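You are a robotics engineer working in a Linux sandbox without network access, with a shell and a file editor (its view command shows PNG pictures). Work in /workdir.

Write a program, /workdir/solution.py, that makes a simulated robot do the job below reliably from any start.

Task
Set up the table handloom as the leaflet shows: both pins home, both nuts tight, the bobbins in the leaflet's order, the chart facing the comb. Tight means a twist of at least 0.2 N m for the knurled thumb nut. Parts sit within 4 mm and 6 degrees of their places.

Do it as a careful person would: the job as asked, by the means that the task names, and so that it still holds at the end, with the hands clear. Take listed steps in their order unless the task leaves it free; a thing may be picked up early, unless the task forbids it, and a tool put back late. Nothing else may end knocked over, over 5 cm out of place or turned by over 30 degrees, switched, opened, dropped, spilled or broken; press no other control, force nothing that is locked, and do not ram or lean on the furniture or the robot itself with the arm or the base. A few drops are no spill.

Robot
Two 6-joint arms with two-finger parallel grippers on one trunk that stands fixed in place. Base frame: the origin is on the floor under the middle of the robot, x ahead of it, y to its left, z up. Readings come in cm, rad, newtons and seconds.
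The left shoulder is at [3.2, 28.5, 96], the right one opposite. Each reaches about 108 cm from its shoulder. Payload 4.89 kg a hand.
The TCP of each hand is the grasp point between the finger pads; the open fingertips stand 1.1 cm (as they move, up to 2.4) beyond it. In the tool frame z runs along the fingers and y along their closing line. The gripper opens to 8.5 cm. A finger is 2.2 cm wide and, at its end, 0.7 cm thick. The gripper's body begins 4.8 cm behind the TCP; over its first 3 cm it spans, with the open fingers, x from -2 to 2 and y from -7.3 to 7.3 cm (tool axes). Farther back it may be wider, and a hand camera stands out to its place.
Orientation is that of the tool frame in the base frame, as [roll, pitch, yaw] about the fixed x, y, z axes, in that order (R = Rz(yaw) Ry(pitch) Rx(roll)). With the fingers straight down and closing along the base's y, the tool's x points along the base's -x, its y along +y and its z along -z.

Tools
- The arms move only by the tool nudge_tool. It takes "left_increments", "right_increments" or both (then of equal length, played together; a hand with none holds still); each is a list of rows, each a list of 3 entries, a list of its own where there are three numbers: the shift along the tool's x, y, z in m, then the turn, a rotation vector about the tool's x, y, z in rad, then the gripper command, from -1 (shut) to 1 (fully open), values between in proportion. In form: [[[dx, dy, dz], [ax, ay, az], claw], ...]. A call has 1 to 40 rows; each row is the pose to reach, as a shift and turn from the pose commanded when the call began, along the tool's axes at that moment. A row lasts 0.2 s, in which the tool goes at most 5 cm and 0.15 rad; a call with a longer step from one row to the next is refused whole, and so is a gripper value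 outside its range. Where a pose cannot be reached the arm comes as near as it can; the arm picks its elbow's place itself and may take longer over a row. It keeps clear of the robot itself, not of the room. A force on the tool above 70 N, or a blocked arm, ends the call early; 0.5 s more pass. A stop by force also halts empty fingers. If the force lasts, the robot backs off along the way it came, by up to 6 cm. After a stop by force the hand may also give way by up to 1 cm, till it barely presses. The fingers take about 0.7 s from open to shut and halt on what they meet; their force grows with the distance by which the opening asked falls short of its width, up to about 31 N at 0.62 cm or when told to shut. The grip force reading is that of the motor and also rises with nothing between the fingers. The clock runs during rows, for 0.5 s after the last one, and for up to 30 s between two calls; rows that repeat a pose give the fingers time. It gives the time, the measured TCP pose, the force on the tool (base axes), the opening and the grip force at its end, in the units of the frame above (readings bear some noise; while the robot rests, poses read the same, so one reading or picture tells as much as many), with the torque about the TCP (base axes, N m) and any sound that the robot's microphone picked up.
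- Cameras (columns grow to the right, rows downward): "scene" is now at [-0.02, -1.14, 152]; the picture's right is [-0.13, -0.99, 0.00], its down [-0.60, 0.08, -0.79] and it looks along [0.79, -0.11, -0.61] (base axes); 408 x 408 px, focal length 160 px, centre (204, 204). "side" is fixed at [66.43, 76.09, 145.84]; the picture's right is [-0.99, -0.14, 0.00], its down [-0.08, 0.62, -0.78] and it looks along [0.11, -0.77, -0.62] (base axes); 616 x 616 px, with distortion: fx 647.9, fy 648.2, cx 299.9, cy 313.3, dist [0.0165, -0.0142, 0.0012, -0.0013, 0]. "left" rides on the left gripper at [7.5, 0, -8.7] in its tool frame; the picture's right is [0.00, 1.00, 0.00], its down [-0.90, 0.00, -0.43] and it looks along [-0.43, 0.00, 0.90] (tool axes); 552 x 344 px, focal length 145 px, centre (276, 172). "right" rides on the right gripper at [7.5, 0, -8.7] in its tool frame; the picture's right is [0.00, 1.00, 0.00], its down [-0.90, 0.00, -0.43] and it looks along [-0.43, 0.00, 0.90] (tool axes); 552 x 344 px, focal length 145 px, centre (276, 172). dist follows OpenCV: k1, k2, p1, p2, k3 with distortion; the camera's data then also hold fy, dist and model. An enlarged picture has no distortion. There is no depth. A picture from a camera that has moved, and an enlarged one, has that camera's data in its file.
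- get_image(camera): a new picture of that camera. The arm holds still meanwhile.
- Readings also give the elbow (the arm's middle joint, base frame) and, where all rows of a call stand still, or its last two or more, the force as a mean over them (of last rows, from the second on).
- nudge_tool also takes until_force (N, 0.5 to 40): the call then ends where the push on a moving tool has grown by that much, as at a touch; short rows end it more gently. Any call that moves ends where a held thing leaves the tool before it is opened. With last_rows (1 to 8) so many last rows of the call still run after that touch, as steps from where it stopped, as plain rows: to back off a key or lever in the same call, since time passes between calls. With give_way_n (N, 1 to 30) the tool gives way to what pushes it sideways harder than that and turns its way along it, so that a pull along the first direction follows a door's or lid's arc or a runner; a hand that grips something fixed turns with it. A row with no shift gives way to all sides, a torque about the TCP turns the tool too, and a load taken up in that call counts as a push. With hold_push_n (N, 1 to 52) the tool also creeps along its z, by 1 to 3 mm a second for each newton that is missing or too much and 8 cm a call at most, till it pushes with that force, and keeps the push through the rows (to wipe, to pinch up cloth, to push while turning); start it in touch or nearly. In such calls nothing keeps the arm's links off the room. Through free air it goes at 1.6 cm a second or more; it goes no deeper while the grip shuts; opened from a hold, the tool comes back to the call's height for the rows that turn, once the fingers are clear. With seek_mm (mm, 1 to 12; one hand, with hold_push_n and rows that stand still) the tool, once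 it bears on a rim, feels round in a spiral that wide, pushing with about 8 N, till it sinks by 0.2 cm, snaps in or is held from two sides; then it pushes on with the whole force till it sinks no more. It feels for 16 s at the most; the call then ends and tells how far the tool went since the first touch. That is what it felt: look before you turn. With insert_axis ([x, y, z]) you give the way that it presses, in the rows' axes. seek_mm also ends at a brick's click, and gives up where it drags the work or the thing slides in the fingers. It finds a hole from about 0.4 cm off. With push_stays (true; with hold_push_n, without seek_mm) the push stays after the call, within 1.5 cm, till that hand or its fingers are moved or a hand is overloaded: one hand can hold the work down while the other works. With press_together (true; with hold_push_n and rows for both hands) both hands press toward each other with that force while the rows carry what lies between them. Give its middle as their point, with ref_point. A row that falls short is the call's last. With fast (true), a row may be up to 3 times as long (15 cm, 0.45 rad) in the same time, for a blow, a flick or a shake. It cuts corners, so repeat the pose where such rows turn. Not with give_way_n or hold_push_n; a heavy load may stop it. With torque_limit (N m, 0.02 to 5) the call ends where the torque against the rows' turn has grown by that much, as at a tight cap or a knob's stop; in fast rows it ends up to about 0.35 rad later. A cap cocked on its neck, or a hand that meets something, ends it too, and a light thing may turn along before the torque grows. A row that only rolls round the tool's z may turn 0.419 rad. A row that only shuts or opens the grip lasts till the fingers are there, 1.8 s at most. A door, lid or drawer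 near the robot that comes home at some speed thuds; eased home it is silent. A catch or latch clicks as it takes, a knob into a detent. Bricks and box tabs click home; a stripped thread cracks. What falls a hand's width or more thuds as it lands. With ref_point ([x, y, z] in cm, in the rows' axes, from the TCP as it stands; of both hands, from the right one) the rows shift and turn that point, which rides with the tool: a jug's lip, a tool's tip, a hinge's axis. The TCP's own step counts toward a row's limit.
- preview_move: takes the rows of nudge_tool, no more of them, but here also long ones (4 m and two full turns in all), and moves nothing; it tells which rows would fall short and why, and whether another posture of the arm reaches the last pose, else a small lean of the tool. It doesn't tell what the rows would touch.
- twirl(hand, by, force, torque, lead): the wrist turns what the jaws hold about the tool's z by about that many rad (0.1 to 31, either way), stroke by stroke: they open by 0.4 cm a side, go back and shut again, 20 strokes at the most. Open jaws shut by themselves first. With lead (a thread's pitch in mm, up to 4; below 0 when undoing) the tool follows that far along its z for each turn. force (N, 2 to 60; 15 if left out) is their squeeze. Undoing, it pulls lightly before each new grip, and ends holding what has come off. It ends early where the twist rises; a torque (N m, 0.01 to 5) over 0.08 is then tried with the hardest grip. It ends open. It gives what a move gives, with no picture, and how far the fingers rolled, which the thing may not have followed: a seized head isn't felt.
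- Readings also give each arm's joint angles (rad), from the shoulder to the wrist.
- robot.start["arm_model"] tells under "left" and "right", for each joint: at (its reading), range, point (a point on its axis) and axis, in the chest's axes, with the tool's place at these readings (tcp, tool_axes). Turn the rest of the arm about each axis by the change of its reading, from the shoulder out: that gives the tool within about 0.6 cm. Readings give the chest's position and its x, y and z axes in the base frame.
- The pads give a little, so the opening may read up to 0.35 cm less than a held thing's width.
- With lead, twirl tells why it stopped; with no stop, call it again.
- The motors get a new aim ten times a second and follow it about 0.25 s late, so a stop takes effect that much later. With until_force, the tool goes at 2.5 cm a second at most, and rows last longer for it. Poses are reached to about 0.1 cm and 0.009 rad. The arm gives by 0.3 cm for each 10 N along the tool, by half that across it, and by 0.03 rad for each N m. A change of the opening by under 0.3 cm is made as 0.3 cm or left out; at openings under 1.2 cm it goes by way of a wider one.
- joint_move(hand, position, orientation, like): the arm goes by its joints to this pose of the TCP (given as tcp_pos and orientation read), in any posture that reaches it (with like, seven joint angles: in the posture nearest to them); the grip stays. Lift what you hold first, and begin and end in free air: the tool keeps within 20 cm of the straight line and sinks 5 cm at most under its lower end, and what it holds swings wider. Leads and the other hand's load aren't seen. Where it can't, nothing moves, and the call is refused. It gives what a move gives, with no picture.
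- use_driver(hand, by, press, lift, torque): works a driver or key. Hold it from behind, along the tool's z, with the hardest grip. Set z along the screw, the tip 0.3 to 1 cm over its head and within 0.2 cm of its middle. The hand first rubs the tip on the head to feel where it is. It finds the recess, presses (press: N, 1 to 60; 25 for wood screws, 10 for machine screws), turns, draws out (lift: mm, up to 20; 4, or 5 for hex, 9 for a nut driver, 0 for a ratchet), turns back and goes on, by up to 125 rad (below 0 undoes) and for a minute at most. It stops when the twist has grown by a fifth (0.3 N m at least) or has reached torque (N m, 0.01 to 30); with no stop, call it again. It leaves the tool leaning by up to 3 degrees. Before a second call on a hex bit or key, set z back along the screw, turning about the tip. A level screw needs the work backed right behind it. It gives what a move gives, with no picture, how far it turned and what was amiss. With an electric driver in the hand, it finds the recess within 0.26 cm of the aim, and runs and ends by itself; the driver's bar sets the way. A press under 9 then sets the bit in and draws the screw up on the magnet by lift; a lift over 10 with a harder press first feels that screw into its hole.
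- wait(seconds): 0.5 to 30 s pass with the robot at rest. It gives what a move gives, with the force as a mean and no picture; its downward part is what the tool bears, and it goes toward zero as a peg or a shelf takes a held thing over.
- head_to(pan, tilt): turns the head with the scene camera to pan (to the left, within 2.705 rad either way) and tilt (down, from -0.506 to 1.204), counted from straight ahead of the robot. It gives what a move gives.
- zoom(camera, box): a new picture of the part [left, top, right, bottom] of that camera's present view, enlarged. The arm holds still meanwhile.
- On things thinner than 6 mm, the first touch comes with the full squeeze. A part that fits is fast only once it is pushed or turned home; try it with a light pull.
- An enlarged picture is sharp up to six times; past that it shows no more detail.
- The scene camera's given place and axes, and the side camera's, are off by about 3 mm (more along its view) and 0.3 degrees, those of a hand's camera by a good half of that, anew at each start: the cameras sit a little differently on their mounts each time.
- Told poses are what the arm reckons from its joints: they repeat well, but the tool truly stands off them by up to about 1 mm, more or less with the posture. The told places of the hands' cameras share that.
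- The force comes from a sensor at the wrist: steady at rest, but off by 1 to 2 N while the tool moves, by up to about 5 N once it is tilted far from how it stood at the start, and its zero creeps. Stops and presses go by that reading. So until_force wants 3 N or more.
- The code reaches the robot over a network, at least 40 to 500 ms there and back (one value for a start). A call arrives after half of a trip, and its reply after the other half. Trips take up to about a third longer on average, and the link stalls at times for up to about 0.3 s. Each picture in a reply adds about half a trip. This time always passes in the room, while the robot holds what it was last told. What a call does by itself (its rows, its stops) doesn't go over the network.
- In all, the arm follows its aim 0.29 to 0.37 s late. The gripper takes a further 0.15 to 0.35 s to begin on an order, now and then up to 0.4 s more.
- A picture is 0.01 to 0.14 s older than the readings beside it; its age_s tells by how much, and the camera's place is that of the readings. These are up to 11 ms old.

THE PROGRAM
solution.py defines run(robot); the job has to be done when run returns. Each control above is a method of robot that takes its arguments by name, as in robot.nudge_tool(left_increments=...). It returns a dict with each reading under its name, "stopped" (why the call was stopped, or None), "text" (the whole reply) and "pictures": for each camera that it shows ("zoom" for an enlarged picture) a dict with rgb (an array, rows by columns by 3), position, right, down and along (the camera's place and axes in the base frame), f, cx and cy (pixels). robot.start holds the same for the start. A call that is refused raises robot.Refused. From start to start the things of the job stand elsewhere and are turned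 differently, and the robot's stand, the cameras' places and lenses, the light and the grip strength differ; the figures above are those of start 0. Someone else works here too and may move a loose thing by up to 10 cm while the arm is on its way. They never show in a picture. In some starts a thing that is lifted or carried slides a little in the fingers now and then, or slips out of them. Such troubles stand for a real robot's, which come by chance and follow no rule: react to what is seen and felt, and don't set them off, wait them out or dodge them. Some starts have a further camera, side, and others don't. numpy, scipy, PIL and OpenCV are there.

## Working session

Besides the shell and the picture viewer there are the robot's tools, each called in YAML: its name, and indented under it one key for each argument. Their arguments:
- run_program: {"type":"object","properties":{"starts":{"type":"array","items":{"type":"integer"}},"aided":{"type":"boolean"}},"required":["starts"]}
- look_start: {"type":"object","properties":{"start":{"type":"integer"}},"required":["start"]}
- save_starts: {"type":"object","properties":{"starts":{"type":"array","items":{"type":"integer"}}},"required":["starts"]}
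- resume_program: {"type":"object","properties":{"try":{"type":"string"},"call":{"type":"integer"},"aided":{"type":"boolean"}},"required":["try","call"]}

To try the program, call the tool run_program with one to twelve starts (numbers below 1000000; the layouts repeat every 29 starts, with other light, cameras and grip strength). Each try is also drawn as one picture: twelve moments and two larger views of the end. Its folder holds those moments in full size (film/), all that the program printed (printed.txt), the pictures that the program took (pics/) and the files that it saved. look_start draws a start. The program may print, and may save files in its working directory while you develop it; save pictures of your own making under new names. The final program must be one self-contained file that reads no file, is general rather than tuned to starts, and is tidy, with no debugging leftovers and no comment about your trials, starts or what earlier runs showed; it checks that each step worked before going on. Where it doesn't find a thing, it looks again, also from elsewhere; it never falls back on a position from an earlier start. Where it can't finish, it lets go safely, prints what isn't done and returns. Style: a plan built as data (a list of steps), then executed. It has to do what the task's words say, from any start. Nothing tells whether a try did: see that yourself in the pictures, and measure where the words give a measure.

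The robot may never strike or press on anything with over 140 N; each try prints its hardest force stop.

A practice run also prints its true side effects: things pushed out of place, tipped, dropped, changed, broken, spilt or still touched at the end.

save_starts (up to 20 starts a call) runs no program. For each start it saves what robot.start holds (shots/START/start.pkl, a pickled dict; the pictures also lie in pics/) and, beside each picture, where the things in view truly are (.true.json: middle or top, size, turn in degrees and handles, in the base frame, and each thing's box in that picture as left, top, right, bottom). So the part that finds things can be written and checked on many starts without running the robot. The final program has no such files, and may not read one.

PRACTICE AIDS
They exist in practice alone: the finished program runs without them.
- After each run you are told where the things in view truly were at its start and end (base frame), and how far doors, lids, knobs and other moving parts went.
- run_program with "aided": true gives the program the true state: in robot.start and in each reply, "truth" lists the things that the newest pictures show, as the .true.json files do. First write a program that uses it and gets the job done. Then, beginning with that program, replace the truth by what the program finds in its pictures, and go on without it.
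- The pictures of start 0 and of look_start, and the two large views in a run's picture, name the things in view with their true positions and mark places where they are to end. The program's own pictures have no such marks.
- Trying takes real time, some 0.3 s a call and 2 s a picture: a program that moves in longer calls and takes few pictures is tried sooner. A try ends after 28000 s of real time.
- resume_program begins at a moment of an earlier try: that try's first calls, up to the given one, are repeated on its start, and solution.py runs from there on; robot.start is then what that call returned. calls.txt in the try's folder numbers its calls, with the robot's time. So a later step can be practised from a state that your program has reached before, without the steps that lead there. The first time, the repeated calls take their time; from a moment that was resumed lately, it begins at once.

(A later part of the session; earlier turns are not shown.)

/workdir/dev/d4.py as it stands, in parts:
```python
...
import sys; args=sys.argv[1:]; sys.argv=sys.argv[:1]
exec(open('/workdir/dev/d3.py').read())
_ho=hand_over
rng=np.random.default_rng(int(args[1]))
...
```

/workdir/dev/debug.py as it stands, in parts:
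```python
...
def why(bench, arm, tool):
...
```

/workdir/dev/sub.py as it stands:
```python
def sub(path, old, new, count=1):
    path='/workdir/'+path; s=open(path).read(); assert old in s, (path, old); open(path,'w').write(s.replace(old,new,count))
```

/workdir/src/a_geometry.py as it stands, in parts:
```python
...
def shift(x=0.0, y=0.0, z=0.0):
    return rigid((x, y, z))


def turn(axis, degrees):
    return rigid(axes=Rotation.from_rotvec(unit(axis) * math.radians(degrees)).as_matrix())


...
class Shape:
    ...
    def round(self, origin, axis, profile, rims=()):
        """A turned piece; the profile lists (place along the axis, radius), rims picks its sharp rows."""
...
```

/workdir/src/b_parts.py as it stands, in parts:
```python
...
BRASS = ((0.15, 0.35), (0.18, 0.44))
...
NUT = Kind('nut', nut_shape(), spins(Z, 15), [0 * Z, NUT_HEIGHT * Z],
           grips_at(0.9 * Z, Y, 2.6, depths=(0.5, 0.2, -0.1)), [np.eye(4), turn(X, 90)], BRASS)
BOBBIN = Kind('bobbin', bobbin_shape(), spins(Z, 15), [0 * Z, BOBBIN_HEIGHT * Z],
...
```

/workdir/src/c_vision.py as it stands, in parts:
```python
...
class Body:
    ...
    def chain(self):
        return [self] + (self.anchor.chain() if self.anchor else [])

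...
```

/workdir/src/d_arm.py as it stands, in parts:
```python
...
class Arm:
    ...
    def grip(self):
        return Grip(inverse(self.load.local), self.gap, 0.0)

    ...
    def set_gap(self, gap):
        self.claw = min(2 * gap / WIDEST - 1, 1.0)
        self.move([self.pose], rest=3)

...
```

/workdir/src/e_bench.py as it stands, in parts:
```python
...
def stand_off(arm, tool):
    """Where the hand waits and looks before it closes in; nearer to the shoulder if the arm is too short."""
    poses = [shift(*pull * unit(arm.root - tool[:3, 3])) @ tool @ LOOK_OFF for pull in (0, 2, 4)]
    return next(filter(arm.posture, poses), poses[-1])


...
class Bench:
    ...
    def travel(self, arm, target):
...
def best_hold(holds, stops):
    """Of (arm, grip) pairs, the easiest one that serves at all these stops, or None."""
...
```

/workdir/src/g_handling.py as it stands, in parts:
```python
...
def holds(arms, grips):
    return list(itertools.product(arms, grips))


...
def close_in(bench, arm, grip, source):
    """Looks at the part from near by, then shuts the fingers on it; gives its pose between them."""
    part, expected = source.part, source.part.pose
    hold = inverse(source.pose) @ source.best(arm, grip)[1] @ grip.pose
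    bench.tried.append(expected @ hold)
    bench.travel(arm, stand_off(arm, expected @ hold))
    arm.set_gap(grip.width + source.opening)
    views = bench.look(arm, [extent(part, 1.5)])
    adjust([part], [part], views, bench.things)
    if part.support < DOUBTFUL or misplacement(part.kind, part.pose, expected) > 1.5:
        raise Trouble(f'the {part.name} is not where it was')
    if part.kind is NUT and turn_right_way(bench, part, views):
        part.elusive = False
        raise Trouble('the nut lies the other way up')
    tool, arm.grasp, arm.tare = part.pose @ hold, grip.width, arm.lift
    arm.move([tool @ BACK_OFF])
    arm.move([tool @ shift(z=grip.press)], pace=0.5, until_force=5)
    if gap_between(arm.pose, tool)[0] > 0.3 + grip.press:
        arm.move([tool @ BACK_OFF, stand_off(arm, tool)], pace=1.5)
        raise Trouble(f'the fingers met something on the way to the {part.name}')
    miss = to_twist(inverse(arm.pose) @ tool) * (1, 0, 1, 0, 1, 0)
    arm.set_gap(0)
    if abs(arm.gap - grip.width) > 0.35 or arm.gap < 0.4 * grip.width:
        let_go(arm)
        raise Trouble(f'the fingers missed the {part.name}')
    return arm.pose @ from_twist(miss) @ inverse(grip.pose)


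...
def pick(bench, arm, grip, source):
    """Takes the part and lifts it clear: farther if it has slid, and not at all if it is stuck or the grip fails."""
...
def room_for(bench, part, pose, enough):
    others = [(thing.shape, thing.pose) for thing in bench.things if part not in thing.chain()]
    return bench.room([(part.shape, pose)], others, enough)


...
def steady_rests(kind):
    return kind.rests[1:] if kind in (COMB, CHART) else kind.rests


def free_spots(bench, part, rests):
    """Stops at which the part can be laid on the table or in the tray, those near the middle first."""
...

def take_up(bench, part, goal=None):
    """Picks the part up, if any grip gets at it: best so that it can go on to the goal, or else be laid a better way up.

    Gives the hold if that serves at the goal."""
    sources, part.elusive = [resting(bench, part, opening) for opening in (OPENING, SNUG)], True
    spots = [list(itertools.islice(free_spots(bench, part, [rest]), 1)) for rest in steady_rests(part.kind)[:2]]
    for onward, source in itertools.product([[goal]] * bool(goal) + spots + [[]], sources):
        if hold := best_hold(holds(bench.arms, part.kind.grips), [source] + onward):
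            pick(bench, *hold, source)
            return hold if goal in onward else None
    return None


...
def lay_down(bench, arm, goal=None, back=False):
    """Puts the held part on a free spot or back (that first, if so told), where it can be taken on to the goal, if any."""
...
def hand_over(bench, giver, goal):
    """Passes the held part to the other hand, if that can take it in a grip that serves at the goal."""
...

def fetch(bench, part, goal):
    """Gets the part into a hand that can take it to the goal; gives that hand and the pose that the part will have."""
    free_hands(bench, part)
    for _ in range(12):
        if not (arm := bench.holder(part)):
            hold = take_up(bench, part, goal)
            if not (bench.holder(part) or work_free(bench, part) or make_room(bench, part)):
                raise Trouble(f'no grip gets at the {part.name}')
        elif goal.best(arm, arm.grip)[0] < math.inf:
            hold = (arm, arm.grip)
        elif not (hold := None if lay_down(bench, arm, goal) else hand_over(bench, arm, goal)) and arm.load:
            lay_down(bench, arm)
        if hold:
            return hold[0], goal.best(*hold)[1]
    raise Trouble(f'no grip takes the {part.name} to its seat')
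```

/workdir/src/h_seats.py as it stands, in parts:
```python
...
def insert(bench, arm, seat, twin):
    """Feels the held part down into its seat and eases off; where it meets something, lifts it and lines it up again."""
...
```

```bash
cd /workdir && cat > /tmp/e.py <<'EOF'
import sys; sys.path.insert(0,'/workdir/dev')
from sub import sub
sub('src/g_handling.py','''def take_up(bench, part, goal=None):''','''def stages(bench, part):
    """Roomy spots by way of which a part that lies awkwardly can be righted, the better way up first."""
    for rest in steady_rests(part.kind)[:2]:
        if spots := list(itertools.islice(free_spots(bench, part, [rest]), 30)):
            yield max(spots, key=lambda spot: round(room_for(bench, part, shift(z=1.1) @ spot.pose, 5), 1))


def take_up(bench, part, goal=None):''')
sub('src/g_handling.py','''    spots = [list(itertools.islice(free_spots(bench, part, [rest]), 1)) for rest in steady_rests(part.kind)[:2]]
    for onward, source in itertools.product([[goal]] * bool(goal) + spots + [[]], sources):
        if hold := best_hold(holds(bench.arms, part.kind.grips), [source] + onward):
            pick(bench, *hold, source)
            return hold if goal in onward else None
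    return None
''','''    for onward in itertools.chain([goal] if goal else [], stages(bench, part), [None]):
        for source in sources:
            if hold := best_hold(holds(bench.arms, part.kind.grips), [source, onward] if onward else [source]):
                pick(bench, *hold, source)
                return hold if onward is goal else None
    return None
''')
sub('src/g_handling.py','''def fetch(bench, part, goal):''','''def regrasp(bench, arm, goal):
    """Lays the held part down or hands it over, for a better grip; gives the new hold if there is one."""
    if lay_down(bench, arm, goal):
        return None
    if hold := hand_over(bench, arm, goal):
        return hold
    for onward in [*stages(bench, arm.load), None]:
        if lay_down(bench, arm, onward):
            break
    return None


def fetch(bench, part, goal):''')
sub('src/g_handling.py','''        elif not (hold := None if lay_down(bench, arm, goal) else hand_over(bench, arm, goal)) and arm.load:
            lay_down(bench, arm)
''','''        else:
            hold = regrasp(bench, arm, goal)
''')
EOF
python3 /tmp/e.py; export OMP_NUM_THREADS=1; (timeout 550 python3 dev/d4.py 'nut!' 1 6 > /tmp/a.txt 2>&1 &); timeout 550 python3 dev/d4.py 'nut' 2 8 > /tmp/b.txt 2>&1; sleep 20; cut -c1-170 /tmp/a.txt /tmp/b.txt
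```

```text
== nut! 7 [75.92 31.97 76.42][180.    0.  -17.8]
  pick nut left w2.6 cost0.6 open1.4 [76.01 33.71 77.26][180.  -45.  -92.8]
  lay_down left False;   at [ 56.3 -36.4 106. ][149.1  13.  172.4] [ 2.    1.92  0.58 -0.36] []
   at [ 71.17  -7.42 100.88][ 105.    0. -150.] [ 0.82  0.66  1.   -1.14] ['hand/upright 0.05', 'hand/head rail -0.21', 'hand/beam 1.69']
   at [ 56.3 -36.4 106. ][149.1  13.  172.4] [ 2.    1.92  0.58 -0.36] []
   at [ 71.17  -7.42 100.88][ 105.    0. -150.] [ 0.82  0.66  1.   -1.14] ['hand/upright 0.05', 'hand/head rail -0.21', 'hand/beam 1.69']

   TROUBLE the right hand has no clear way 27
== nut! 5 [77.2  29.46 76.42][-180.     0.  -162.1]
  pick nut left w2.6 cost0.6 open0.6 [78.66 30.4  77.26][ 180.   -45.  -147.1]
  lay_down left False;  hand_over left False;  lay_down left True;  pick nut right w2.6 cost0.6 open1.4 [67.   -5.13 76.53][-180.  -60.   90.]
  lay_down right True;  pick nut left w2.6 cost0.3 open1.4 [70.    0.   77.06][-180.    0. -135.]

   ok 35
== nut! 12 [87.74 22.61 76.42][180.    0.  100.9]
  pick nut left w2.6 cost0.6 open1.4 [86.98 24.18 77.26][180.  -45.  -64.1]
  lay_down left False;  hand_over left True;
   ok 16
== nut! 11 [83.86 13.54 75.8 ][-180.     0.   -99.1]
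  pick nut left w2.6 cost0.6 open1.4 [83.86 13.54 77.36][180.    0.  -84.1]
  lay_down left False;   at [83.86 13.54 80.36][180.    0.  -84.1] [0.97 1.96 0.   1.86] ['hand/base 1.65', 'hand/upright 0.98', 'hand/rod 1.19', 'hand/rod 0.94', 'wrist/
   at [ 64.   0. 100.][180.  60. 120.] [ 1.96  3.28 -0.7  -0.51] []
   at [83.86 13.54 80.36][180.    0.  -84.1] [0.97 1.96 0.   1.86] ['hand/base 1.65', 'hand/upright 0.98', 'hand/rod 1.19', 'hand/rod 0.94', 'wrist/nut 1.74', 'load/base 
   at [ 64.   0. 100.][120.   0.  30.] [ 1.96  3.28 -0.7  -2.08] []
   at [83.86 13.54 80.36][180.    0.  -84.1] [0.97 1.96 0.   1.86] ['hand/base 1.65', 'hand/upright 0.98', 'hand/rod 1.19', 'hand/rod 0.94', 'wrist/nut 1.74', 'load/base 
   at [ 64.   0. 100.][-120.    0. -150.] [ 1.96  3.28 -0.7   1.06] []
   at [83.86 13.54 80.36][180.    0.  -84.1] [0.97 1.96 0.   1.86] ['hand/base 1.65', 'hand/upright 0.98', 'hand/rod 1.19', 'hand/rod 0.94', 'wrist/nut 1.74', 'load/base 
   at [ 64.   0. 100.][180. -60. -60.] [ 1.96  3.28 -0.7   2.64] []
   at [83.86 13.54 80.36][180.    0.  -84.1] [0.97 1.96 0.   1.86] ['hand/base 1.65', 'hand/upright 0.98', 'hand/rod 1.19', 'hand/rod 0.94', 'wrist/nut 1.74', 'load/base 
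   at [ 64.   0. 100.][180.  60.  90.] [ 1.75  2.45 -1.03 -1.32] []
   at [83.86 13.54 80.36][180.    0.  -84.1] [0.97 1.96 0.   1.86] ['hand/base 1.65', 'hand/upright 0.98', 'hand/rod 1.19', 'hand/rod 0.94', 'wrist/nut 1.74', 'load/base 
   at [ 64.   0. 100.][-120.    0. -180.] [ 1.75  2.45 -1.03  0.25] []
   at [83.86 13.54 80.36][180.    0.  -84.1] [0.97 1.96 0.   1.86] ['hand/base 1.65', 'hand/upright 0.98', 'hand/rod 1.19', 'hand/rod 0.94', 'wrist/nut 1.74', 'load/base 
   at [ 64.   0. 100.][180. -60. -90.] [ 1.75  2.45 -1.03  1.82] []
   at [83.86 13.54 80.36][180.    0.  -84.1] [0.97 1.96 0.   1.86] ['hand/base 1.65', 'hand/upright 0.98', 'hand/rod 1.19', 'hand/rod 0.94', 'wrist/nut 1.74', 'load/base 
   at [ 64.   0. 100.][180.  30. 120.] [ 1.69  2.47 -0.34 -0.65] []
   at [83.86 13.54 80.36][180.    0.  -84.1] [0.97 1.96 0.   1.86] ['hand/base 1.65', 'hand/upright 0.98', 'hand/rod 1.19', 'hand/rod 0.94', 'wrist/nut 1.74', 'load/base 
   at [ 64.   0. 100.][150.   0.  30.] [ 1.69  2.47 -0.34 -2.22] []
   at [83.86 13.54 80.36][180.    0.  -84.1] [0.97 1.96 0.   1.86] ['hand/base 1.65', 'hand/upright 0.98', 'hand/rod 1.19', 'hand/rod 0.94', 'wrist/nut 1.74', 'load/base 
   at [ 64.   0. 100.][-150.    0. -150.] [ 1.69  2.47 -0.34  0.92] []
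   at [83.86 13.54 80.36][180.    0.  -84.1] [0.97 1.96 0.   1.86] ['hand/base 1.65', 'hand/upright 0.98', 'hand/rod 1.19', 'hand/rod 0.94', 'wrist/nut 1.74', 'load/base 
   at [ 64.   0. 100.][180. -30. -60.] [ 1.69  2.47 -0.34  2.49] []
   at [83.86 13.54 80.36][180.    0.  -84.1] [0.97 1.96 0.   1.86] ['hand/base 1.65', 'hand/upright 0.98', 'hand/rod 1.19', 'hand/rod 0.94', 'wrist/nut 1.74', 'load/base 
   at [ 64.   0. 100.][180.  30.  90.] [ 1.53  2.12 -0.5  -1.26] []
   at [83.86 13.54 80.36][180.    0.  -84.1] [0.97 1.96 0.   1.86] ['hand/base 1.65', 'hand/upright 0.98', 'hand/rod 1.19', 'hand/rod 0.94', 'wrist/nut 1.74', 'load/base 
   at [ 64.   0. 100.][150.   0.   0.] [ 1.53  2.12 -0.5  -2.83] []
   at [83.86 13.54 80.36][180.    0.  -84.1] [0.97 1.96 0.   1.86] ['hand/base 1.65', 'hand/upright 0.98', 'hand/rod 1.19', 'hand/rod 0.94', 'wrist/nut 1.74', 'load/base 
   at [ 64.   0. 100.][-150.    0. -180.] [ 1.53  2.12 -0.5   0.31] []
   at [83.86 13.54 80.36][180.    0.  -84.1] [0.97 1.96 0.   1.86] ['hand/base 1.65', 'hand/upright 0.98', 'hand/rod 1.19', 'hand/rod 0.94', 'wrist/nut 1.74', 'load/base 
   at [ 64.   0. 100.][180. -30. -90.] [ 1.53  2.12 -0.5   1.88] []
  hand_over left False;  lay_down left False;  lay_down left False;  lay_down left True;  pick nut left w2.6 cost0.6 open1.4 [83.86 13.54 77.36][180.    0.  -84.1]

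   at [ 64.   0. 100.][180.  60. 120.] [ 1.96  3.28 -0.7  -0.51] []
   at [83.86 13.54 80.36][180.    0.  -84.1] [0.97 1.96 0.   1.86] ['hand/base 1.65', 'hand/upright 0.98', 'hand/rod 1.19', 'hand/rod 0.94', 'wrist/nut 1.74', 'load/base 
   at [ 64.   0. 100.][120.   0.  30.] [ 1.96  3.28 -0.7  -2.08] []
   at [83.86 13.54 80.36][180.    0.  -84.1] [0.97 1.96 0.   1.86] ['hand/base 1.65', 'hand/upright 0.98', 'hand/rod 1.19', 'hand/rod 0.94', 'wrist/nut 1.74', 'load/base 
   at [ 64.   0. 100.][-120.    0. -150.] [ 1.96  3.28 -0.7   1.06] []
   at [83.86 13.54 80.36][180.    0.  -84.1] [0.97 1.96 0.   1.86] ['hand/base 1.65', 'hand/upright 0.98', 'hand/rod 1.19', 'hand/rod 0.94', 'wrist/nut 1.74', 'load/base 
   at [ 64.   0. 100.][180. -60. -60.] [ 1.96  3.28 -0.7   2.64] []
   at [83.86 13.54 80.36][180.    0.  -84.1] [0.97 1.96 0.   1.86] ['hand/base 1.65', 'hand/upright 0.98', 'hand/rod 1.19', 'hand/rod 0.94', 'wrist/nut 1.74', 'load/base 
   at [ 64.   0. 100.][180.  60.  90.] [ 1.75  2.45 -1.03 -1.32] []
   at [83.86 13.54 80.36][180.    0.  -84.1] [0.97 1.96 0.   1.86] ['hand/base 1.65', 'hand/upright 0.98', 'hand/rod 1.19', 'hand/rod 0.94', 'wrist/nut 1.74', 'load/base 
   at [ 64.   0. 100.][-120.    0. -180.] [ 1.75  2.45 -1.03  0.25] []
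   at [83.86 13.54 80.36][180.    0.  -84.1] [0.97 1.96 0.   1.86] ['hand/base 1.65', 'hand/upright 0.98', 'hand/rod 1.19', 'hand/rod 0.94', 'wrist/nut 1.74', 'load/base 
   at [ 64.   0. 100.][180. -60. -90.] [ 1.75  2.45 -1.03  1.82] []
   at [83.86 13.54 80.36][180.    0.  -84.1] [0.97 1.96 0.   1.86] ['hand/base 1.65', 'hand/upright 0.98', 'hand/rod 1.19', 'hand/rod 0.94', 'wrist/nut 1.74', 'load/base 
   at [ 64.   0. 100.][180.  30. 120.] [ 1.69  2.47 -0.34 -0.65] []
   at [83.86 13.54 80.36][180.    0.  -84.1] [0.97 1.96 0.   1.86] ['hand/base 1.65', 'hand/upright 0.98', 'hand/rod 1.19', 'hand/rod 0.94', 'wrist/nut 1.74', 'load/base 
   at [ 64.   0. 100.][150.   0.  30.] [ 1.69  2.47 -0.34 -2.22] []
   at [83.86 13.54 80.36][180.    0.  -84.1] [0.97 1.96 0.   1.86] ['hand/base 1.65', 'hand/upright 0.98', 'hand/rod 1.19', 'hand/rod 0.94', 'wrist/nut 1.74', 'load/base 
   at [ 64.   0. 100.][-150.    0. -150.] [ 1.69  2.47 -0.34  0.92] []
   at [83.86 13.54 80.36][180.    0.  -84.1] [0.97 1.96 0.   1.86] ['hand/base 1.65', 'hand/upright 0.98', 'hand/rod 1.19', 'hand/rod 0.94', 'wrist/nut 1.74', 'load/base 
   at [ 64.   0. 100.][180. -30. -60.] [ 1.69  2.47 -0.34  2.49] []
   at [83.86 13.54 80.36][180.    0.  -84.1] [0.97 1.96 0.   1.86] ['hand/base 1.65', 'hand/upright 0.98', 'hand/rod 1.19', 'hand/rod 0.94', 'wrist/nut 1.74', 'load/base 
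   at [ 64.   0. 100.][180.  30.  90.] [ 1.53  2.12 -0.5  -1.26] []
   at [83.86 13.54 80.36][180.    0.  -84.1] [0.97 1.96 0.   1.86] ['hand/base 1.65', 'hand/upright 0.98', 'hand/rod 1.19', 'hand/rod 0.94', 'wrist/nut 1.74', 'load/base 
   at [ 64.   0. 100.][150.   0.   0.] [ 1.53  2.12 -0.5  -2.83] []
   at [83.86 13.54 80.36][180.    0.  -84.1] [0.97 1.96 0.   1.86] ['hand/base 1.65', 'hand/upright 0.98', 'hand/rod 1.19', 'hand/rod 0.94', 'wrist/nut 1.74', 'load/base 
   at [ 64.   0. 100.][-150.    0. -180.] [ 1.53  2.12 -0.5   0.31] []
   at [83.86 13.54 80.36][180.    0.  -84.1] [0.97 1.96 0.   1.86] ['hand/base 1.65', 'hand/upright 0.98', 'hand/rod 1.19', 'hand/rod 0.94', 'wrist/nut 1.74', 'load/base 
   at [ 64.   0. 100.][180. -30. -90.] [ 1.53  2.12 -0.5   1.88] []
  hand_over left False;  lay_down left True;  pick nut left w2.6 cost0.6 open1.4 [83.86 13.54 77.36][180.    0.  -84.1]
  lay_down left False;   at [83.86 13.54 80.36][180.    0.  -84.1] [0.97 1.96 0.   1.86] ['hand/base 1.65', 'hand/upright 0.98', 'hand/rod 1.19', 'hand/rod 0.94', 'wrist/
   at [ 64.   0. 100.][180.  60. 120.] [ 1.96  3.28 -0.7  -0.51] []
   at [83.86 13.54 80.36][180.    0.  -84.1] [0.97 1.96 0.   1.86] ['hand/base 1.65', 'hand/upright 0.98', 'hand/rod 1.19', 'hand/rod 0.94', 'wrist/nut 1.74', 'load/base 
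   at [ 64.   0. 100.][120.   0.  30.] [ 1.96  3.28 -0.7  -2.08] []
   at [83.86 13.54 80.36][180.    0.  -84.1] [0.97 1.96 0.   1.86] ['hand/base 1.65', 'hand/upright 0.98', 'hand/rod 1.19', 'hand/rod 0.94', 'wrist/nut 1.74', 'load/base 
   at [ 64.   0. 100.][-120.    0. -150.] [ 1.96  3.28 -0.7   1.06] []
   at [83.86 13.54 80.36][180.    0.  -84.1] [0.97 1.96 0.   1.86] ['hand/base 1.65', 'hand/upright 0.98', 'hand/rod 1.19', 'hand/rod 0.94', 'wrist/nut 1.74', 'load/base 
   at [ 64.   0. 100.][180. -60. -60.] [ 1.96  3.28 -0.7   2.64] []
   at [83.86 13.54 80.36][180.    0.  -84.1] [0.97 1.96 0.   1.86] ['hand/base 1.65', 'hand/upright 0.98', 'hand/rod 1.19', 'hand/rod 0.94', 'wrist/nut 1.74', 'load/base 
   at [ 64.   0. 100.][180.  60.  90.] [ 1.75  2.45 -1.03 -1.32] []
   at [83.86 13.54 80.36][180.    0.  -84.1] [0.97 1.96 0.   1.86] ['hand/base 1.65', 'hand/upright 0.98', 'hand/rod 1.19', 'hand/rod 0.94', 'wrist/nut 1.74', 'load/base 
   at [ 64.   0. 100.][-120.    0. -180.] [ 1.75  2.45 -1.03  0.25] []
   at [83.86 13.54 80.36][180.    0.  -84.1] [0.97 1.96 0.   1.86] ['hand/base 1.65', 'hand/upright 0.98', 'hand/rod 1.19', 'hand/rod 0.94', 'wrist/nut 1.74', 'load/base 
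   at [ 64.   0. 100.][180. -60. -90.] [ 1.75  2.45 -1.03  1.82] []
   at [83.86 13.54 80.36][180.    0.  -84.1] [0.97 1.96 0.   1.86] ['hand/base 1.65', 'hand/upright 0.98', 'hand/rod 1.19', 'hand/rod 0.94', 'wrist/nut 1.74', 'load/base 
   at [ 64.   0. 100.][180.  30. 120.] [ 1.69  2.47 -0.34 -0.65] []
   at [83.86 13.54 80.36][180.    0.  -84.1] [0.97 1.96 0.   1.86] ['hand/base 1.65', 'hand/upright 0.98', 'hand/rod 1.19', 'hand/rod 0.94', 'wrist/nut 1.74', 'load/base 
   at [ 64.   0. 100.][150.   0.  30.] [ 1.69  2.47 -0.34 -2.22] []
   at [83.86 13.54 80.36][180.    0.  -84.1] [0.97 1.96 0.   1.86] ['hand/base 1.65', 'hand/upright 0.98', 'hand/rod 1.19', 'hand/rod 0.94', 'wrist/nut 1.74', 'load/base 
   at [ 64.   0. 100.][-150.    0. -150.] [ 1.69  2.47 -0.34  0.92] []
   at [83.86 13.54 80.36][180.    0.  -84.1] [0.97 1.96 0.   1.86] ['hand/base 1.65', 'hand/upright 0.98', 'hand/rod 1.19', 'hand/rod 0.94', 'wrist/nut 1.74', 'load/base 
   at [ 64.   0. 100.][180. -30. -60.] [ 1.69  2.47 -0.34  2.49] []
   at [83.86 13.54 80.36][180.    0.  -84.1] [0.97 1.96 0.   1.86] ['hand/base 1.65', 'hand/upright 0.98', 'hand/rod 1.19', 'hand/rod 0.94', 'wrist/nut 1.74', 'load/base 
   at [ 64.   0. 100.][180.  30.  90.] [ 1.53  2.12 -0.5  -1.26] []
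   at [83.86 13.54 80.36][180.    0.  -84.1] [0.97 1.96 0.   1.86] ['hand/base 1.65', 'hand/upright 0.98', 'hand/rod 1.19', 'hand/rod 0.94', 'wrist/nut 1.74', 'load/base 
   at [ 64.   0. 100.][150.   0.   0.] [ 1.53  2.12 -0.5  -2.83] []
   at [83.86 13.54 80.36][180.    0.  -84.1] [0.97 1.96 0.   1.86] ['hand/base 1.65', 'hand/upright 0.98', 'hand/rod 1.19', 'hand/rod 0.94', 'wrist/nut 1.74', 'load/base 
   at [ 64.   0. 100.][-150.    0. -180.] [ 1.53  2.12 -0.5   0.31] []
   at [83.86 13.54 80.36][180.    0.  -84.1] [0.97 1.96 0.   1.86] ['hand/base 1.65', 'hand/upright 0.98', 'hand/rod 1.19', 'hand/rod 0.94', 'wrist/nut 1.74', 'load/base 
   at [ 64.   0. 100.][180. -30. -90.] [ 1.53  2.12 -0.5   1.88] []
  hand_over left False;  lay_down left True;  pick nut left w2.6 cost0.6 open1.4 [83.86 13.54 77.36][180.    0.  -84.1]
  lay_down left False;   at [83.86 13.54 80.36][180.    0.  -84.1] [0.97 1.96 0.   1.86] ['hand/base 1.65', 'hand/upright 0.98', 'hand/rod 1.19', 'hand/rod 0.94', 'wrist/
   at [ 64.   0. 100.][180.  60. 120.] [ 1.96  3.28 -0.7  -0.51] []
   at [83.86 13.54 80.36][180.    0.  -84.1] [0.97 1.96 0.   1.86] ['hand/base 1.65', 'hand/upright 0.98', 'hand/rod 1.19', 'hand/rod 0.94', 'wrist/nut 1.74', 'load/base 
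   at [ 64.   0. 100.][120.   0.  30.] [ 1.96  3.28 -0.7  -2.08] []
   at [83.86 13.54 80.36][180.    0.  -84.1] [0.97 1.96 0.   1.86] ['hand/base 1.65', 'hand/upright 0.98', 'hand/rod 1.19', 'hand/rod 0.94', 'wrist/nut 1.74', 'load/base 
   at [ 64.   0. 100.][-120.    0. -150.] [ 1.96  3.28 -0.7   1.06] []
   at [83.86 13.54 80.36][180.    0.  -84.1] [0.97 1.96 0.   1.86] ['hand/base 1.65', 'hand/upright 0.98', 'hand/rod 1.19', 'hand/rod 0.94', 'wrist/nut 1.74', 'load/base 
   at [ 64.   0. 100.][180. -60. -60.] [ 1.96  3.28 -0.7   2.64] []
   at [83.86 13.54 80.36][180.    0.  -84.1] [0.97 1.96 0.   1.86] ['hand/base 1.65', 'hand/upright 0.98', 'hand/rod 1.19', 'hand/rod 0.94', 'wrist/nut 1.74', 'load/base 
   at [ 64.   0. 100.][180.  60.  90.] [ 1.75  2.45 -1.03 -1.32] []
   at [83.86 13.54 80.36][180.    0.  -84.1] [0.97 1.96 0.   1.86] ['hand/base 1.65', 'hand/upright 0.98', 'hand/rod 1.19', 'hand/rod 0.94', 'wrist/nut 1.74', 'load/base 
   at [ 64.   0. 100.][-120.    0. -180.] [ 1.75  2.45 -1.03  0.25] []
   at [83.86 13.54 80.36][180.    0.  -84.1] [0.97 1.96 0.   1.86] ['hand/base 1.65', 'hand/upright 0.98', 'hand/rod 1.19', 'hand/rod 0.94', 'wrist/nut 1.74', 'load/base 
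   at [ 64.   0. 100.][180. -60. -90.] [ 1.75  2.45 -1.03  1.82] []
   at [83.86 13.54 80.36][180.    0.  -84.1] [0.97 1.96 0.   1.86] ['hand/base 1.65', 'hand/upright 0.98', 'hand/rod 1.19', 'hand/rod 0.94', 'wrist/nut 1.74', 'load/base 
   at [ 64.   0. 100.][180.  30. 120.] [ 1.69  2.47 -0.34 -0.65] []
   at [83.86 13.54 80.36][180.    0.  -84.1] [0.97 1.96 0.   1.86] ['hand/base 1.65', 'hand/upright 0.98', 'hand/rod 1.19', 'hand/rod 0.94', 'wrist/nut 1.74', 'load/base 
   at [ 64.   0. 100.][150.   0.  30.] [ 1.69  2.47 -0.34 -2.22] []
   at [83.86 13.54 80.36][180.    0.  -84.1] [0.97 1.96 0.   1.86] ['hand/base 1.65', 'hand/upright 0.98', 'hand/rod 1.19', 'hand/rod 0.94', 'wrist/nut 1.74', 'load/base 
   at [ 64.   0. 100.][-150.    0. -150.] [ 1.69  2.47 -0.34  0.92] []
   at [83.86 13.54 80.36][180.    0.  -84.1] [0.97 1.96 0.   1.86] ['hand/base 1.65', 'hand/upright 0.98', 'hand/rod 1.19', 'hand/rod 0.94', 'wrist/nut 1.74', 'load/base 
   at [ 64.   0. 100.][180. -30. -60.] [ 1.69  2.47 -0.34  2.49] []
   at [83.86 13.54 80.36][180.    0.  -84.1] [0.97 1.96 0.   1.86] ['hand/base 1.65', 'hand/upright 0.98', 'hand/rod 1.19', 'hand/rod 0.94', 'wrist/nut 1.74', 'load/base 
   at [ 64.   0. 100.][180.  30.  90.] [ 1.53  2.12 -0.5  -1.26] []
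   at [83.86 13.54 80.36][180.    0.  -84.1] [0.97 1.96 0.   1.86] ['hand/base 1.65', 'hand/upright 0.98', 'hand/rod 1.19', 'hand/rod 0.94', 'wrist/nut 1.74', 'load/base 
   at [ 64.   0. 100.][150.   0.   0.] [ 1.53  2.12 -0.5  -2.83] []
   at [83.86 13.54 80.36][180.    0.  -84.1] [0.97 1.96 0.   1.86] ['hand/base 1.65', 'hand/upright 0.98', 'hand/rod 1.19', 'hand/rod 0.94', 'wrist/nut 1.74', 'load/base 
   at [ 64.   0. 100.][-150.    0. -180.] [ 1.53  2.12 -0.5   0.31] []
   at [83.86 13.54 80.36][180.    0.  -84.1] [0.97 1.96 0.   1.86] ['hand/base 1.65', 'hand/upright 0.98', 'hand/rod 1.19', 'hand/rod 0.94', 'wrist/nut 1.74', 'load/base 
   at [ 64.   0. 100.][180. -30. -90.] [ 1.53  2.12 -0.5   1.88] []
  hand_over left False;  lay_down left True;  pick nut left w2.6 cost0.6 open1.4 [83.86 13.54 77.36][180.    0.  -84.1]
  lay_down left False;   at [83.86 13.54 80.36][180.    0.  -84.1] [0.97 1.96 0.   1.86] ['hand/base 1.65', 'hand/upright 0.98', 'hand/rod 1.19', 'hand/rod 0.94', 'wrist/
   at [ 64.   0. 100.][180.  60. 120.] [ 1.96  3.28 -0.7  -0.51] []
   at [83.86 13.54 80.36][180.    0.  -84.1] [0.97 1.96 0.   1.86] ['hand/base 1.65', 'hand/upright 0.98', 'hand/rod 1.19', 'hand/rod 0.94', 'wrist/nut 1.74', 'load/base 
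   at [ 64.   0. 100.][120.   0.  30.] [ 1.96  3.28 -0.7  -2.08] []
   at [83.86 13.54 80.36][180.    0.  -84.1] [0.97 1.96 0.   1.86] ['hand/base 1.65', 'hand/upright 0.98', 'hand/rod 1.19', 'hand/rod 0.94', 'wrist/nut 1.74', 'load/base 
   at [ 64.   0. 100.][-120.    0. -150.] [ 1.96  3.28 -0.7   1.06] []
   at [83.86 13.54 80.36][180.    0.  -84.1] [0.97 1.96 0.   1.86] ['hand/base 1.65', 'hand/upright 0.98', 'hand/rod 1.19', 'hand/rod 0.94', 'wrist/nut 1.74', 'load/base 
   at [ 64.   0. 100.][180. -60. -60.] [ 1.96  3.28 -0.7   2.64] []
   at [83.86 13.54 80.36][180.    0.  -84.1] [0.97 1.96 0.   1.86] ['hand/base 1.65', 'hand/upright 0.98', 'hand/rod 1.19', 'hand/rod 0.94', 'wrist/nut 1.74', 'load/base 
   at [ 64.   0. 100.][180.  60.  90.] [ 1.75  2.45 -1.03 -1.32] []
   at [83.86 13.54 80.36][180.    0.  -84.1] [0.97 1.96 0.   1.86] ['hand/base 1.65', 'hand/upright 0.98', 'hand/rod 1.19', 'hand/rod 0.94', 'wrist/nut 1.74', 'load/base 
   at [ 64.   0. 100.][-120.    0. -180.] [ 1.75  2.45 -1.03  0.25] []
   at [83.86 13.54 80.36][180.    0.  -84.1] [0.97 1.96 0.   1.86] ['hand/base 1.65', 'hand/upright 0.98', 'hand/rod 1.19', 'hand/rod 0.94', 'wrist/nut 1.74', 'load/base 
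   at [ 64.   0. 100.][180. -60. -90.] [ 1.75  2.45 -1.03  1.82] []
   at [83.86 13.54 80.36][180.    0.  -84.1] [0.97 1.96 0.   1.86] ['hand/base 1.65', 'hand/upright 0.98', 'hand/rod 1.19', 'hand/rod 0.94', 'wrist/nut 1.74', 'load/base 
   at [ 64.   0. 100.][180.  30. 120.] [ 1.69  2.47 -0.34 -0.65] []
   at [83.86 13.54 80.36][180.    0.  -84.1] [0.97 1.96 0.   1.86] ['hand/base 1.65', 'hand/upright 0.98', 'hand/rod 1.19', 'hand/rod 0.94', 'wrist/nut 1.74', 'load/base 
   at [ 64.   0. 100.][150.   0.  30.] [ 1.69  2.47 -0.34 -2.22] []
   at [83.86 13.54 80.36][180.    0.  -84.1] [0.97 1.96 0.   1.86] ['hand/base 1.65', 'hand/upright 0.98', 'hand/rod 1.19', 'hand/rod 0.94', 'wrist/nut 1.74', 'load/base 
   at [ 64.   0. 100.][-150.    0. -150.] [ 1.69  2.47 -0.34  0.92] []
   at [83.86 13.54 80.36][180.    0.  -84.1] [0.97 1.96 0.   1.86] ['hand/base 1.65', 'hand/upright 0.98', 'hand/rod 1.19', 'hand/rod 0.94', 'wrist/nut 1.74', 'load/base 
   at [ 64.   0. 100.][180. -30. -60.] [ 1.69  2.47 -0.34  2.49] []
   at [83.86 13.54 80.36][180.    0.  -84.1] [0.97 1.96 0.   1.86] ['hand/base 1.65', 'hand/upright 0.98', 'hand/rod 1.19', 'hand/rod 0.94', 'wrist/nut 1.74', 'load/base 
   at [ 64.   0. 100.][180.  30.  90.] [ 1.53  2.12 -0.5  -1.26] []
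   at [83.86 13.54 80.36][180.    0.  -84.1] [0.97 1.96 0.   1.86] ['hand/base 1.65', 'hand/upright 0.98', 'hand/rod 1.19', 'hand/rod 0.94', 'wrist/nut 1.74', 'load/base 
   at [ 64.   0. 100.][150.   0.   0.] [ 1.53  2.12 -0.5  -2.83] []
   at [83.86 13.54 80.36][180.    0.  -84.1] [0.97 1.96 0.   1.86] ['hand/base 1.65', 'hand/upright 0.98', 'hand/rod 1.19', 'hand/rod 0.94', 'wrist/nut 1.74', 'load/base 
   at [ 64.   0. 100.][-150.    0. -180.] [ 1.53  2.12 -0.5   0.31] []
   at [83.86 13.54 80.36][180.    0.  -84.1] [0.97 1.96 0.   1.86] ['hand/base 1.65', 'hand/upright 0.98', 'hand/rod 1.19', 'hand/rod 0.94', 'wrist/nut 1.74', 'load/base 
   at [ 64.   0. 100.][180. -30. -90.] [ 1.53  2.12 -0.5   1.88] []
  hand_over left False;  lay_down left True;  pick nut left w2.6 cost0.6 open1.4 [83.86 13.54 77.36][180.    0.  -84.1]
  lay_down left False;   at [83.86 13.54 80.36][180.    0.  -84.1] [0.97 1.96 0.   1.86] ['hand/base 1.65', 'hand/upright 0.98', 'hand/rod 1.19', 'hand/rod 0.94', 'wrist/
   at [ 64.   0. 100.][180.  60. 120.] [ 1.96  3.28 -0.7  -0.51] []
   at [83.86 13.54 80.36][180.    0.  -84.1] [0.97 1.96 0.   1.86] ['hand/base 1.65', 'hand/upright 0.98', 'hand/rod 1.19', 'hand/rod 0.94', 'wrist/nut 1.74', 'load/base 
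   at [ 64.   0. 100.][120.   0.  30.] [ 1.96  3.28 -0.7  -2.08] []
   at [83.86 13.54 80.36][180.    0.  -84.1] [0.97 1.96 0.   1.86] ['hand/base 1.65', 'hand/upright 0.98', 'hand/rod 1.19', 'hand/rod 0.94', 'wrist/nut 1.74', 'load/base 
   at [ 64.   0. 100.][-120.    0. -150.] [ 1.96  3.28 -0.7   1.06] []
   at [83.86 13.54 80.36][180.    0.  -84.1] [0.97 1.96 0.   1.86] ['hand/base 1.65', 'hand/upright 0.98', 'hand/rod 1.19', 'hand/rod 0.94', 'wrist/nut 1.74', 'load/base 
   at [ 64.   0. 100.][180. -60. -60.] [ 1.96  3.28 -0.7   2.64] []
   at [83.86 13.54 80.36][180.    0.  -84.1] [0.97 1.96 0.   1.86] ['hand/base 1.65', 'hand/upright 0.98', 'hand/rod 1.19', 'hand/rod 0.94', 'wrist/nut 1.74', 'load/base 
   at [ 64.   0. 100.][180.  60.  90.] [ 1.75  2.45 -1.03 -1.32] []
   at [83.86 13.54 80.36][180.    0.  -84.1] [0.97 1.96 0.   1.86] ['hand/base 1.65', 'hand/upright 0.98', 'hand/rod 1.19', 'hand/rod 0.94', 'wrist/nut 1.74', 'load/base 
   at [ 64.   0. 100.][-120.    0. -180.] [ 1.75  2.45 -1.03  0.25] []
   at [83.86 13.54 80.36][180.    0.  -84.1] [0.97 1.96 0.   1.86] ['hand/base 1.65', 'hand/upright 0.98', 'hand/rod 1.19', 'hand/rod 0.94', 'wrist/nut 1.74', 'load/base 
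   at [ 64.   0. 100.][180. -60. -90.] [ 1.75  2.45 -1.03  1.82] []
   at [83.86 13.54 80.36][180.    0.  -84.1] [0.97 1.96 0.   1.86] ['hand/base 1.65', 'hand/upright 0.98', 'hand/rod 1.19', 'hand/rod 0.94', 'wrist/nut 1.74', 'load/base 
   at [ 64.   0. 100.][180.  30. 120.] [ 1.69  2.47 -0.34 -0.65] []
   at [83.86 13.54 80.36][180.    0.  -84.1] [0.97 1.96 0.   1.86] ['hand/base 1.65', 'hand/upright 0.98', 'hand/rod 1.19', 'hand/rod 0.94', 'wrist/nut 1.74', 'load/base 
   at [ 64.   0. 100.][150.   0.  30.] [ 1.69  2.47 -0.34 -2.22] []
   at [83.86 13.54 80.36][180.    0.  -84.1] [0.97 1.96 0.   1.86] ['hand/base 1.65', 'hand/upright 0.98', 'hand/rod 1.19', 'hand/rod 0.94', 'wrist/nut 1.74', 'load/base 
   at [ 64.   0. 100.][-150.    0. -150.] [ 1.69  2.47 -0.34  0.92] []
   at [83.86 13.54 80.36][180.    0.  -84.1] [0.97 1.96 0.   1.86] ['hand/base 1.65', 'hand/upright 0.98', 'hand/rod 1.19', 'hand/rod 0.94', 'wrist/nut 1.74', 'load/base 
   at [ 64.   0. 100.][180. -30. -60.] [ 1.69  2.47 -0.34  2.49] []
   at [83.86 13.54 80.36][180.    0.  -84.1] [0.97 1.96 0.   1.86] ['hand/base 1.65', 'hand/upright 0.98', 'hand/rod 1.19', 'hand/rod 0.94', 'wrist/nut 1.74', 'load/base 
   at [ 64.   0. 100.][180.  30.  90.] [ 1.53  2.12 -0.5  -1.26] []
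   at [83.86 13.54 80.36][180.    0.  -84.1] [0.97 1.96 0.   1.86] ['hand/base 1.65', 'hand/upright 0.98', 'hand/rod 1.19', 'hand/rod 0.94', 'wrist/nut 1.74', 'load/base 
   at [ 64.   0. 100.][150.   0.   0.] [ 1.53  2.12 -0.5  -2.83] []
   at [83.86 13.54 80.36][180.    0.  -84.1] [0.97 1.96 0.   1.86] ['hand/base 1.65', 'hand/upright 0.98', 'hand/rod 1.19', 'hand/rod 0.94', 'wrist/nut 1.74', 'load/base 
   at [ 64.   0. 100.][-150.    0. -180.] [ 1.53  2.12 -0.5   0.31] []
   at [83.86 13.54 80.36][180.    0.  -84.1] [0.97 1.96 0.   1.86] ['hand/base 1.65', 'hand/upright 0.98', 'hand/rod 1.19', 'hand/rod 0.94', 'wrist/nut 1.74', 'load/base 
   at [ 64.   0. 100.][180. -30. -90.] [ 1.53  2.12 -0.5   1.88] []
  hand_over left False;  lay_down left True;
   TROUBLE no grip takes the nut to its seat 163
== nut 12 [80.71 27.89 75.92][ 90.    0.  -66.9]
  pick nut left w2.6 cost0.6 open1.4 [79.63 28.12 78.29][-165.     0.  -156.9]
  lay_down left False;  hand_over left False;  lay_down left True;  pick nut left w2.6 cost0.6 open1.4 [68.26 -0.   77.04][180.  45. 180.]
  lay_down left True;  pick nut left w2.6 cost0.3 open1.4 [67.    0.   77.06][-180.    0. -180.]

   ok 25
== nut 12 [85.96 16.91 75.92][90.  0. 54.]
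  pick nut left w2.6 cost0.6 open1.4 [85.37 16.66 77.98][162.8  28.9 135.5]
  lay_down left False;  hand_over left True;
   ok 11
== nut 14 [89.82 33.39 75.92][ 90.    0.  -11.7]
  pick nut left w2.6 cost0.3 open1.4 [89.09 32.63 78.  ][165.    0.   78.3]
  lay_down left False;  hand_over left False;  lay_down left True;  pick nut right w2.6 cost0.6 open1.4 [64.   -1.74 77.04][-180.  -45.   90.]
  lay_down right True;  pick nut left w2.6 cost0.3 open1.4 [64.    0.   77.06][180.   0. 180.]

   ok 34
== nut 0 [87.59 28.72 75.92][ 90.    0.  -27.3]
  pick nut left w2.6 cost0.0 open1.4 [87.18 27.92 77.78][ 180.     0.  -117.3]
  lay_down left False;  hand_over left False;  lay_down left True;  pick nut left w2.6 cost0.6 open1.4 [70.    1.74 77.04][-180.  -45.  -90.]
  lay_down left True;  pick nut left w2.6 cost0.0 open1.4 [70.    0.   76.76][-180.    0. -120.]

   ok 36
== nut 11 [81.88 30.31 75.92][  90.    0. -128.]
  pick nut left w2.6 cost0.6 open1.4 [79.8  31.93 77.66][-180.  -45.  -38.]
  lay_down left True;  pick nut left w2.6 cost0.3 open1.4 [64.    0.   77.06][180.   0. 180.]

   ok 4
== nut 11 [72.85 25.34 75.92][90.   0.  40.5]
  pick nut left w2.6 cost0.0 open1.4 [73.44 24.66 77.78][180.    0.  130.5]
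  lay_down left False;  hand_over left True;
   ok 12
== nut 6 [84.96 24.74 75.92][ 90.    0.  175.9]
  pick nut left w2.6 cost0.6 open1.4 [85.15 27.37 77.66][-180.   -45.   -94.1]
  lay_down left True;  pick nut left w2.6 cost0.3 open1.4 [61.    0.   77.06][-180.    0. -135.]

   ok 5
== nut 7 [85.79 22.33 75.92][  90.     0.  -153.2]
  pick nut left w2.6 cost0.6 open1.4 [84.6  24.68 77.66][-180.   -45.   -63.2]
  lay_down left True;  pick nut right w2.6 cost0.3 open1.4 [61.    0.   77.06][180.   0. 180.]

   ok 5
```

```bash
cd /workdir && cat > /tmp/e.py <<'EOF'
import sys; sys.path.insert(0,'/workdir/dev')
from sub import sub
sub('src/b_parts.py',"[np.eye(4), turn(X, 90)], BRASS)","[turn(X, roll) for roll in (0, 90, 180)], BRASS)")
sub('src/g_handling.py',"""    bench.travel(arm, stand_off(arm, expected @ hold))
    arm.set_gap(grip.width + source.opening)
""","""    if arm.gap > grip.width + source.opening + 1:
        arm.set_gap(grip.width + source.opening)
    bench.travel(arm, stand_off(arm, expected @ hold))
    arm.set_gap(grip.width + source.opening)
""")
EOF
python3 /tmp/e.py; echo "def why(*a): pass" >> dev/d3.py.tmp; python3 - <<'EOF'
import sys; sys.path.insert(0,'/workdir/dev')
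from sub import sub
sub('dev/d4.py',"_ho=hand_over","def why(*a): pass")
EOF
rm dev/d3.py.tmp; export OMP_NUM_THREADS=1; (timeout 550 python3 dev/d4.py 'nut!' 1 8 > /tmp/a.txt 2>&1 &); timeout 550 python3 dev/d4.py 'comb,chart,upright,pin' 2 3 > /tmp/b.txt 2>&1; sleep 30; grep -h "==\| ok\|TROUBLE" /tmp/a.txt /tmp/b.txt | paste - - | cut -c1-150
```

```text
== comb 12 [85.66 21.85 75.42][ 90.    0.  -61.4]	   TROUBLE no grip gets at the comb 20
== comb 10 [75.49 17.32 75.42][90.   0.  75.3]	   ok 7
== comb 10 [90.07  2.73 74.8 ][ 90.    0.  -94.7]	   TROUBLE no grip gets at the comb 8
== chart 5 [90.65 43.56 74.82][90.   0.   1.1]	   ok 10
== chart 0 [80.19 23.33 74.82][-90.   0.   0.]	   ok 24
== chart 11 [73.79 30.27 74.82][-90.    0.  -22.9]	   ok 24
== upright 6 [91.99 17.53 74.79][-81.2  90.    0. ]	   ok 10
== upright 0 [98.06 16.13 74.79][-97.8 -90.    0. ]	   TROUBLE no grip gets at the upright 3grep: /tmp/a.txt: binary file matches
```

```bash
cd /workdir && grep -ah "==\| ok\|TROUBLE" /tmp/a.txt | paste - - | cut -c1-150; grep -ah "==\| ok\|TROUBLE" /tmp/b.txt | tail -8 | paste - - | cut -c1-150; pgrep -f d4.py
```

```text
== nut! 7 [75.92 31.97 76.42][180.    0.  -17.8]	   ok 22
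== nut! 5 [77.2  29.46 76.42][-180.     0.  -162.1]	   ok 36
== nut! 12 [87.74 22.61 76.42][180.    0.  100.9]	   ok 14
== nut! 11 [83.86 13.54 75.8 ][-180.     0.   -99.1]	   ok 101
== nut! 11 [73.83 31.1  76.42][180.    0.  -29.8]	   ok 31
== nut! 12 [79.67 32.63 76.42][180.    0.   68.9]	   ok 92
== nut! 10 [92.71 14.49 75.8 ][-180.     0.  -117.6]	   ok 79
== nut! 7 [89.67 14.25 75.8 ][180.    0.   76.2]	   ok 21
   TROUBLE no grip takes the nut to its seat 304	== nut! 11 [73.83 31.1  76.42][180.    0.  -29.8]
   TROUBLE the right hand has no clear way 33	== nut! 12 [79.67 32.63 76.42][180.    0.   68.9]
== chart 0 [80.19 23.33 74.82][-90.   0.   0.]	   ok 24
== chart 11 [73.79 30.27 74.82][-90.    0.  -22.9]	   ok 24
== upright 6 [91.99 17.53 74.79][-81.2  90.    0. ]	   ok 10
== upright 0 [98.06 16.13 74.79][-97.8 -90.    0. ]	   TROUBLE no grip gets at the upright 3
```

```bash
cd /workdir && dev/L 028_start340 "== put the chart" 48 190 | grep -v "> find_in\|> close_in"
```

```text
== put the chart in place call 189 t261.5 cpu59
  fit30 chart 0.76/1.2 d[ 0.01 -0.11  0.02][-0.1  0.2  0. ]
  t276.0 left -> [82.77 24.3  83.35][-180.    30.    88.3] err[-0.02 -0.03  0.02] F[-1.0, -1.2, -0.7] gap1.84 
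  find_in_hand chart None support 0.75 moved [0.04 0.11 0.01] 0.8deg [0.75 0.75 0.75 0.53 0.47 0.51 0.47]
  pic31
  weight chart -0.1
 > line_up t280.2 left chart
  fit32 base 0.67/6.4 d[-0.01 -0.05  0.02][-0.1 -0.1  0. ]; chart 0.84/5.2 d[-0.01 -0.07  0.07][-0.3  0.  -0.4]
  find_in_hand chart None support 0.85 moved [-0.  0.  0.] 0.1deg [0.85 0.85 0.85 0.6  0.58 0.46 0.44]
  t291.3 left -> [ 84.55 -12.12  84.28][179.9  29.8  87.5] err[ 0.05 -0.02  1.69] F[-1.4, -1.2, 0.8] gap0.4 stopped in row 14 (left hand): the force on the tool changed by as much as was ask
 > line_up t293.2 left chart
  fit33 base 0.67/6.4 d[-0.01 -0.   -0.01][ 0. -0.  0.]; chart 0.87/5.2 d[-0.03 -0.02 -0.01][ 0.  -0.  -0.2]
  find_in_hand chart None support 0.87 moved [ 0. -0. -0.] 0.0deg [0.87 0.87]
  t298.7 left -> [ 84.57 -12.1   84.28][180.   29.8  87.7] err[-0.02  0.05  2.03] F[-1.6, -1.0, 0.0] gap0.4 stopped in row 13 (left hand): the force on the tool changed by as much as was ask
 > line_up t300.4 left chart
  fit34 base 0.65/6.4 d[-0.    0.04  0.07][ 0.1 -0.  -0. ]; chart 0.85/5.1 d[ 0.    0.05 -0.48][-2.5  0.1 -0. ]
  find_in_hand chart None support 0.86 moved [-0.  0. -0.] 0.0deg [0.86 0.87]
  fit35 base 0.66/6.3 d[-0.01 -0.   -0.02][-0.  0. -0.]; chart 0.87/5.4 d[-0.01  0.02 -0.06][-0.4 -0.  -0. ]
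  find_in_hand chart None support 0.87 moved [-0.  0. -0.] 0.0deg [0.87 0.87 0.87 0.61 0.53 0.54]
  t308.6 left -> [ 84.56 -12.22  84.91][180.   26.9  87.7] err[0.01 0.06 1.6 ] F[-0.9, 0.2, 1.0] gap0.4 stopped in row 15 (left hand): the force on the tool changed by as much as was asked; 
put the chart in place: the chart does not go in
== find the parts and read the leaflet call 219 t310.5 cpu68
== put the chart in place call 236 t321.4 cpu70
 > line_up t328.0 left chart
  fit36 base 0.65/6.3 d[ 0.01 -0.03  0.02][-0.  -0.1  0.1]; chart 0.86/5.4 d[0.02 0.01 0.  ][-0.  -0.1 -0.1]
  find_in_hand chart None support 0.86 moved [ 0. -0. -0.] 0.0deg [0.86 0.86 0.86 0.58 0.52 0.55]
  t338.9 left -> [ 84.57 -12.23  84.88][-179.9   26.9   87.8] err[0.01 0.   1.65] F[-1.1, -1.1, 0.6] gap0.4 stopped in row 14 (left hand): the force on the tool changed by as much as was ask
 > line_up t340.8 left chart
  fit37 base 0.64/6.3 d[-0.03 -0.02  0.02][-0.  0.  0.]; chart 0.86/5.3 d[-0.03  0.01 -0.  ][-0.1  0.1  0.2]
  find_in_hand chart None support 0.86 moved [ 0. -0. -0.] 0.0deg [0.86 0.86]
  t346.4 left -> [ 84.57 -12.26  84.9 ][180.   26.8  87.7] err[0.01 0.08 1.63] F[-1.3, -1.5, 0.5] gap0.4 stopped in row 14 (left hand): the force on the tool changed by as much as was asked;
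 > line_up t348.4 left chart
  fit38 base 0.66/6.3 d[ 0.04 -0.01 -0.02][-0. -0.  0.]; chart 0.86/5.3 d[ 0.04 -0.03  0.04][-0.  -0.  -0.1]
  find_in_hand chart None support 0.86 moved [-0. -0. -0.] 0.0deg [0.86 0.86]
  t354.1 left -> [ 84.56 -12.24  84.85][-180.    26.8   87.8] err[ 0.03 -0.01  1.66] F[-1.9, -1.6, 0.4] gap0.4 stopped in row 15 (left hand): the force on the tool changed by as much as was 
put the chart in place: the chart does not go in
== find the parts and read the leaflet call 253 t356.1 cpu75
== put the chart in place call 269 t365.8 cpu77
 > line_up t372.4 left chart
```

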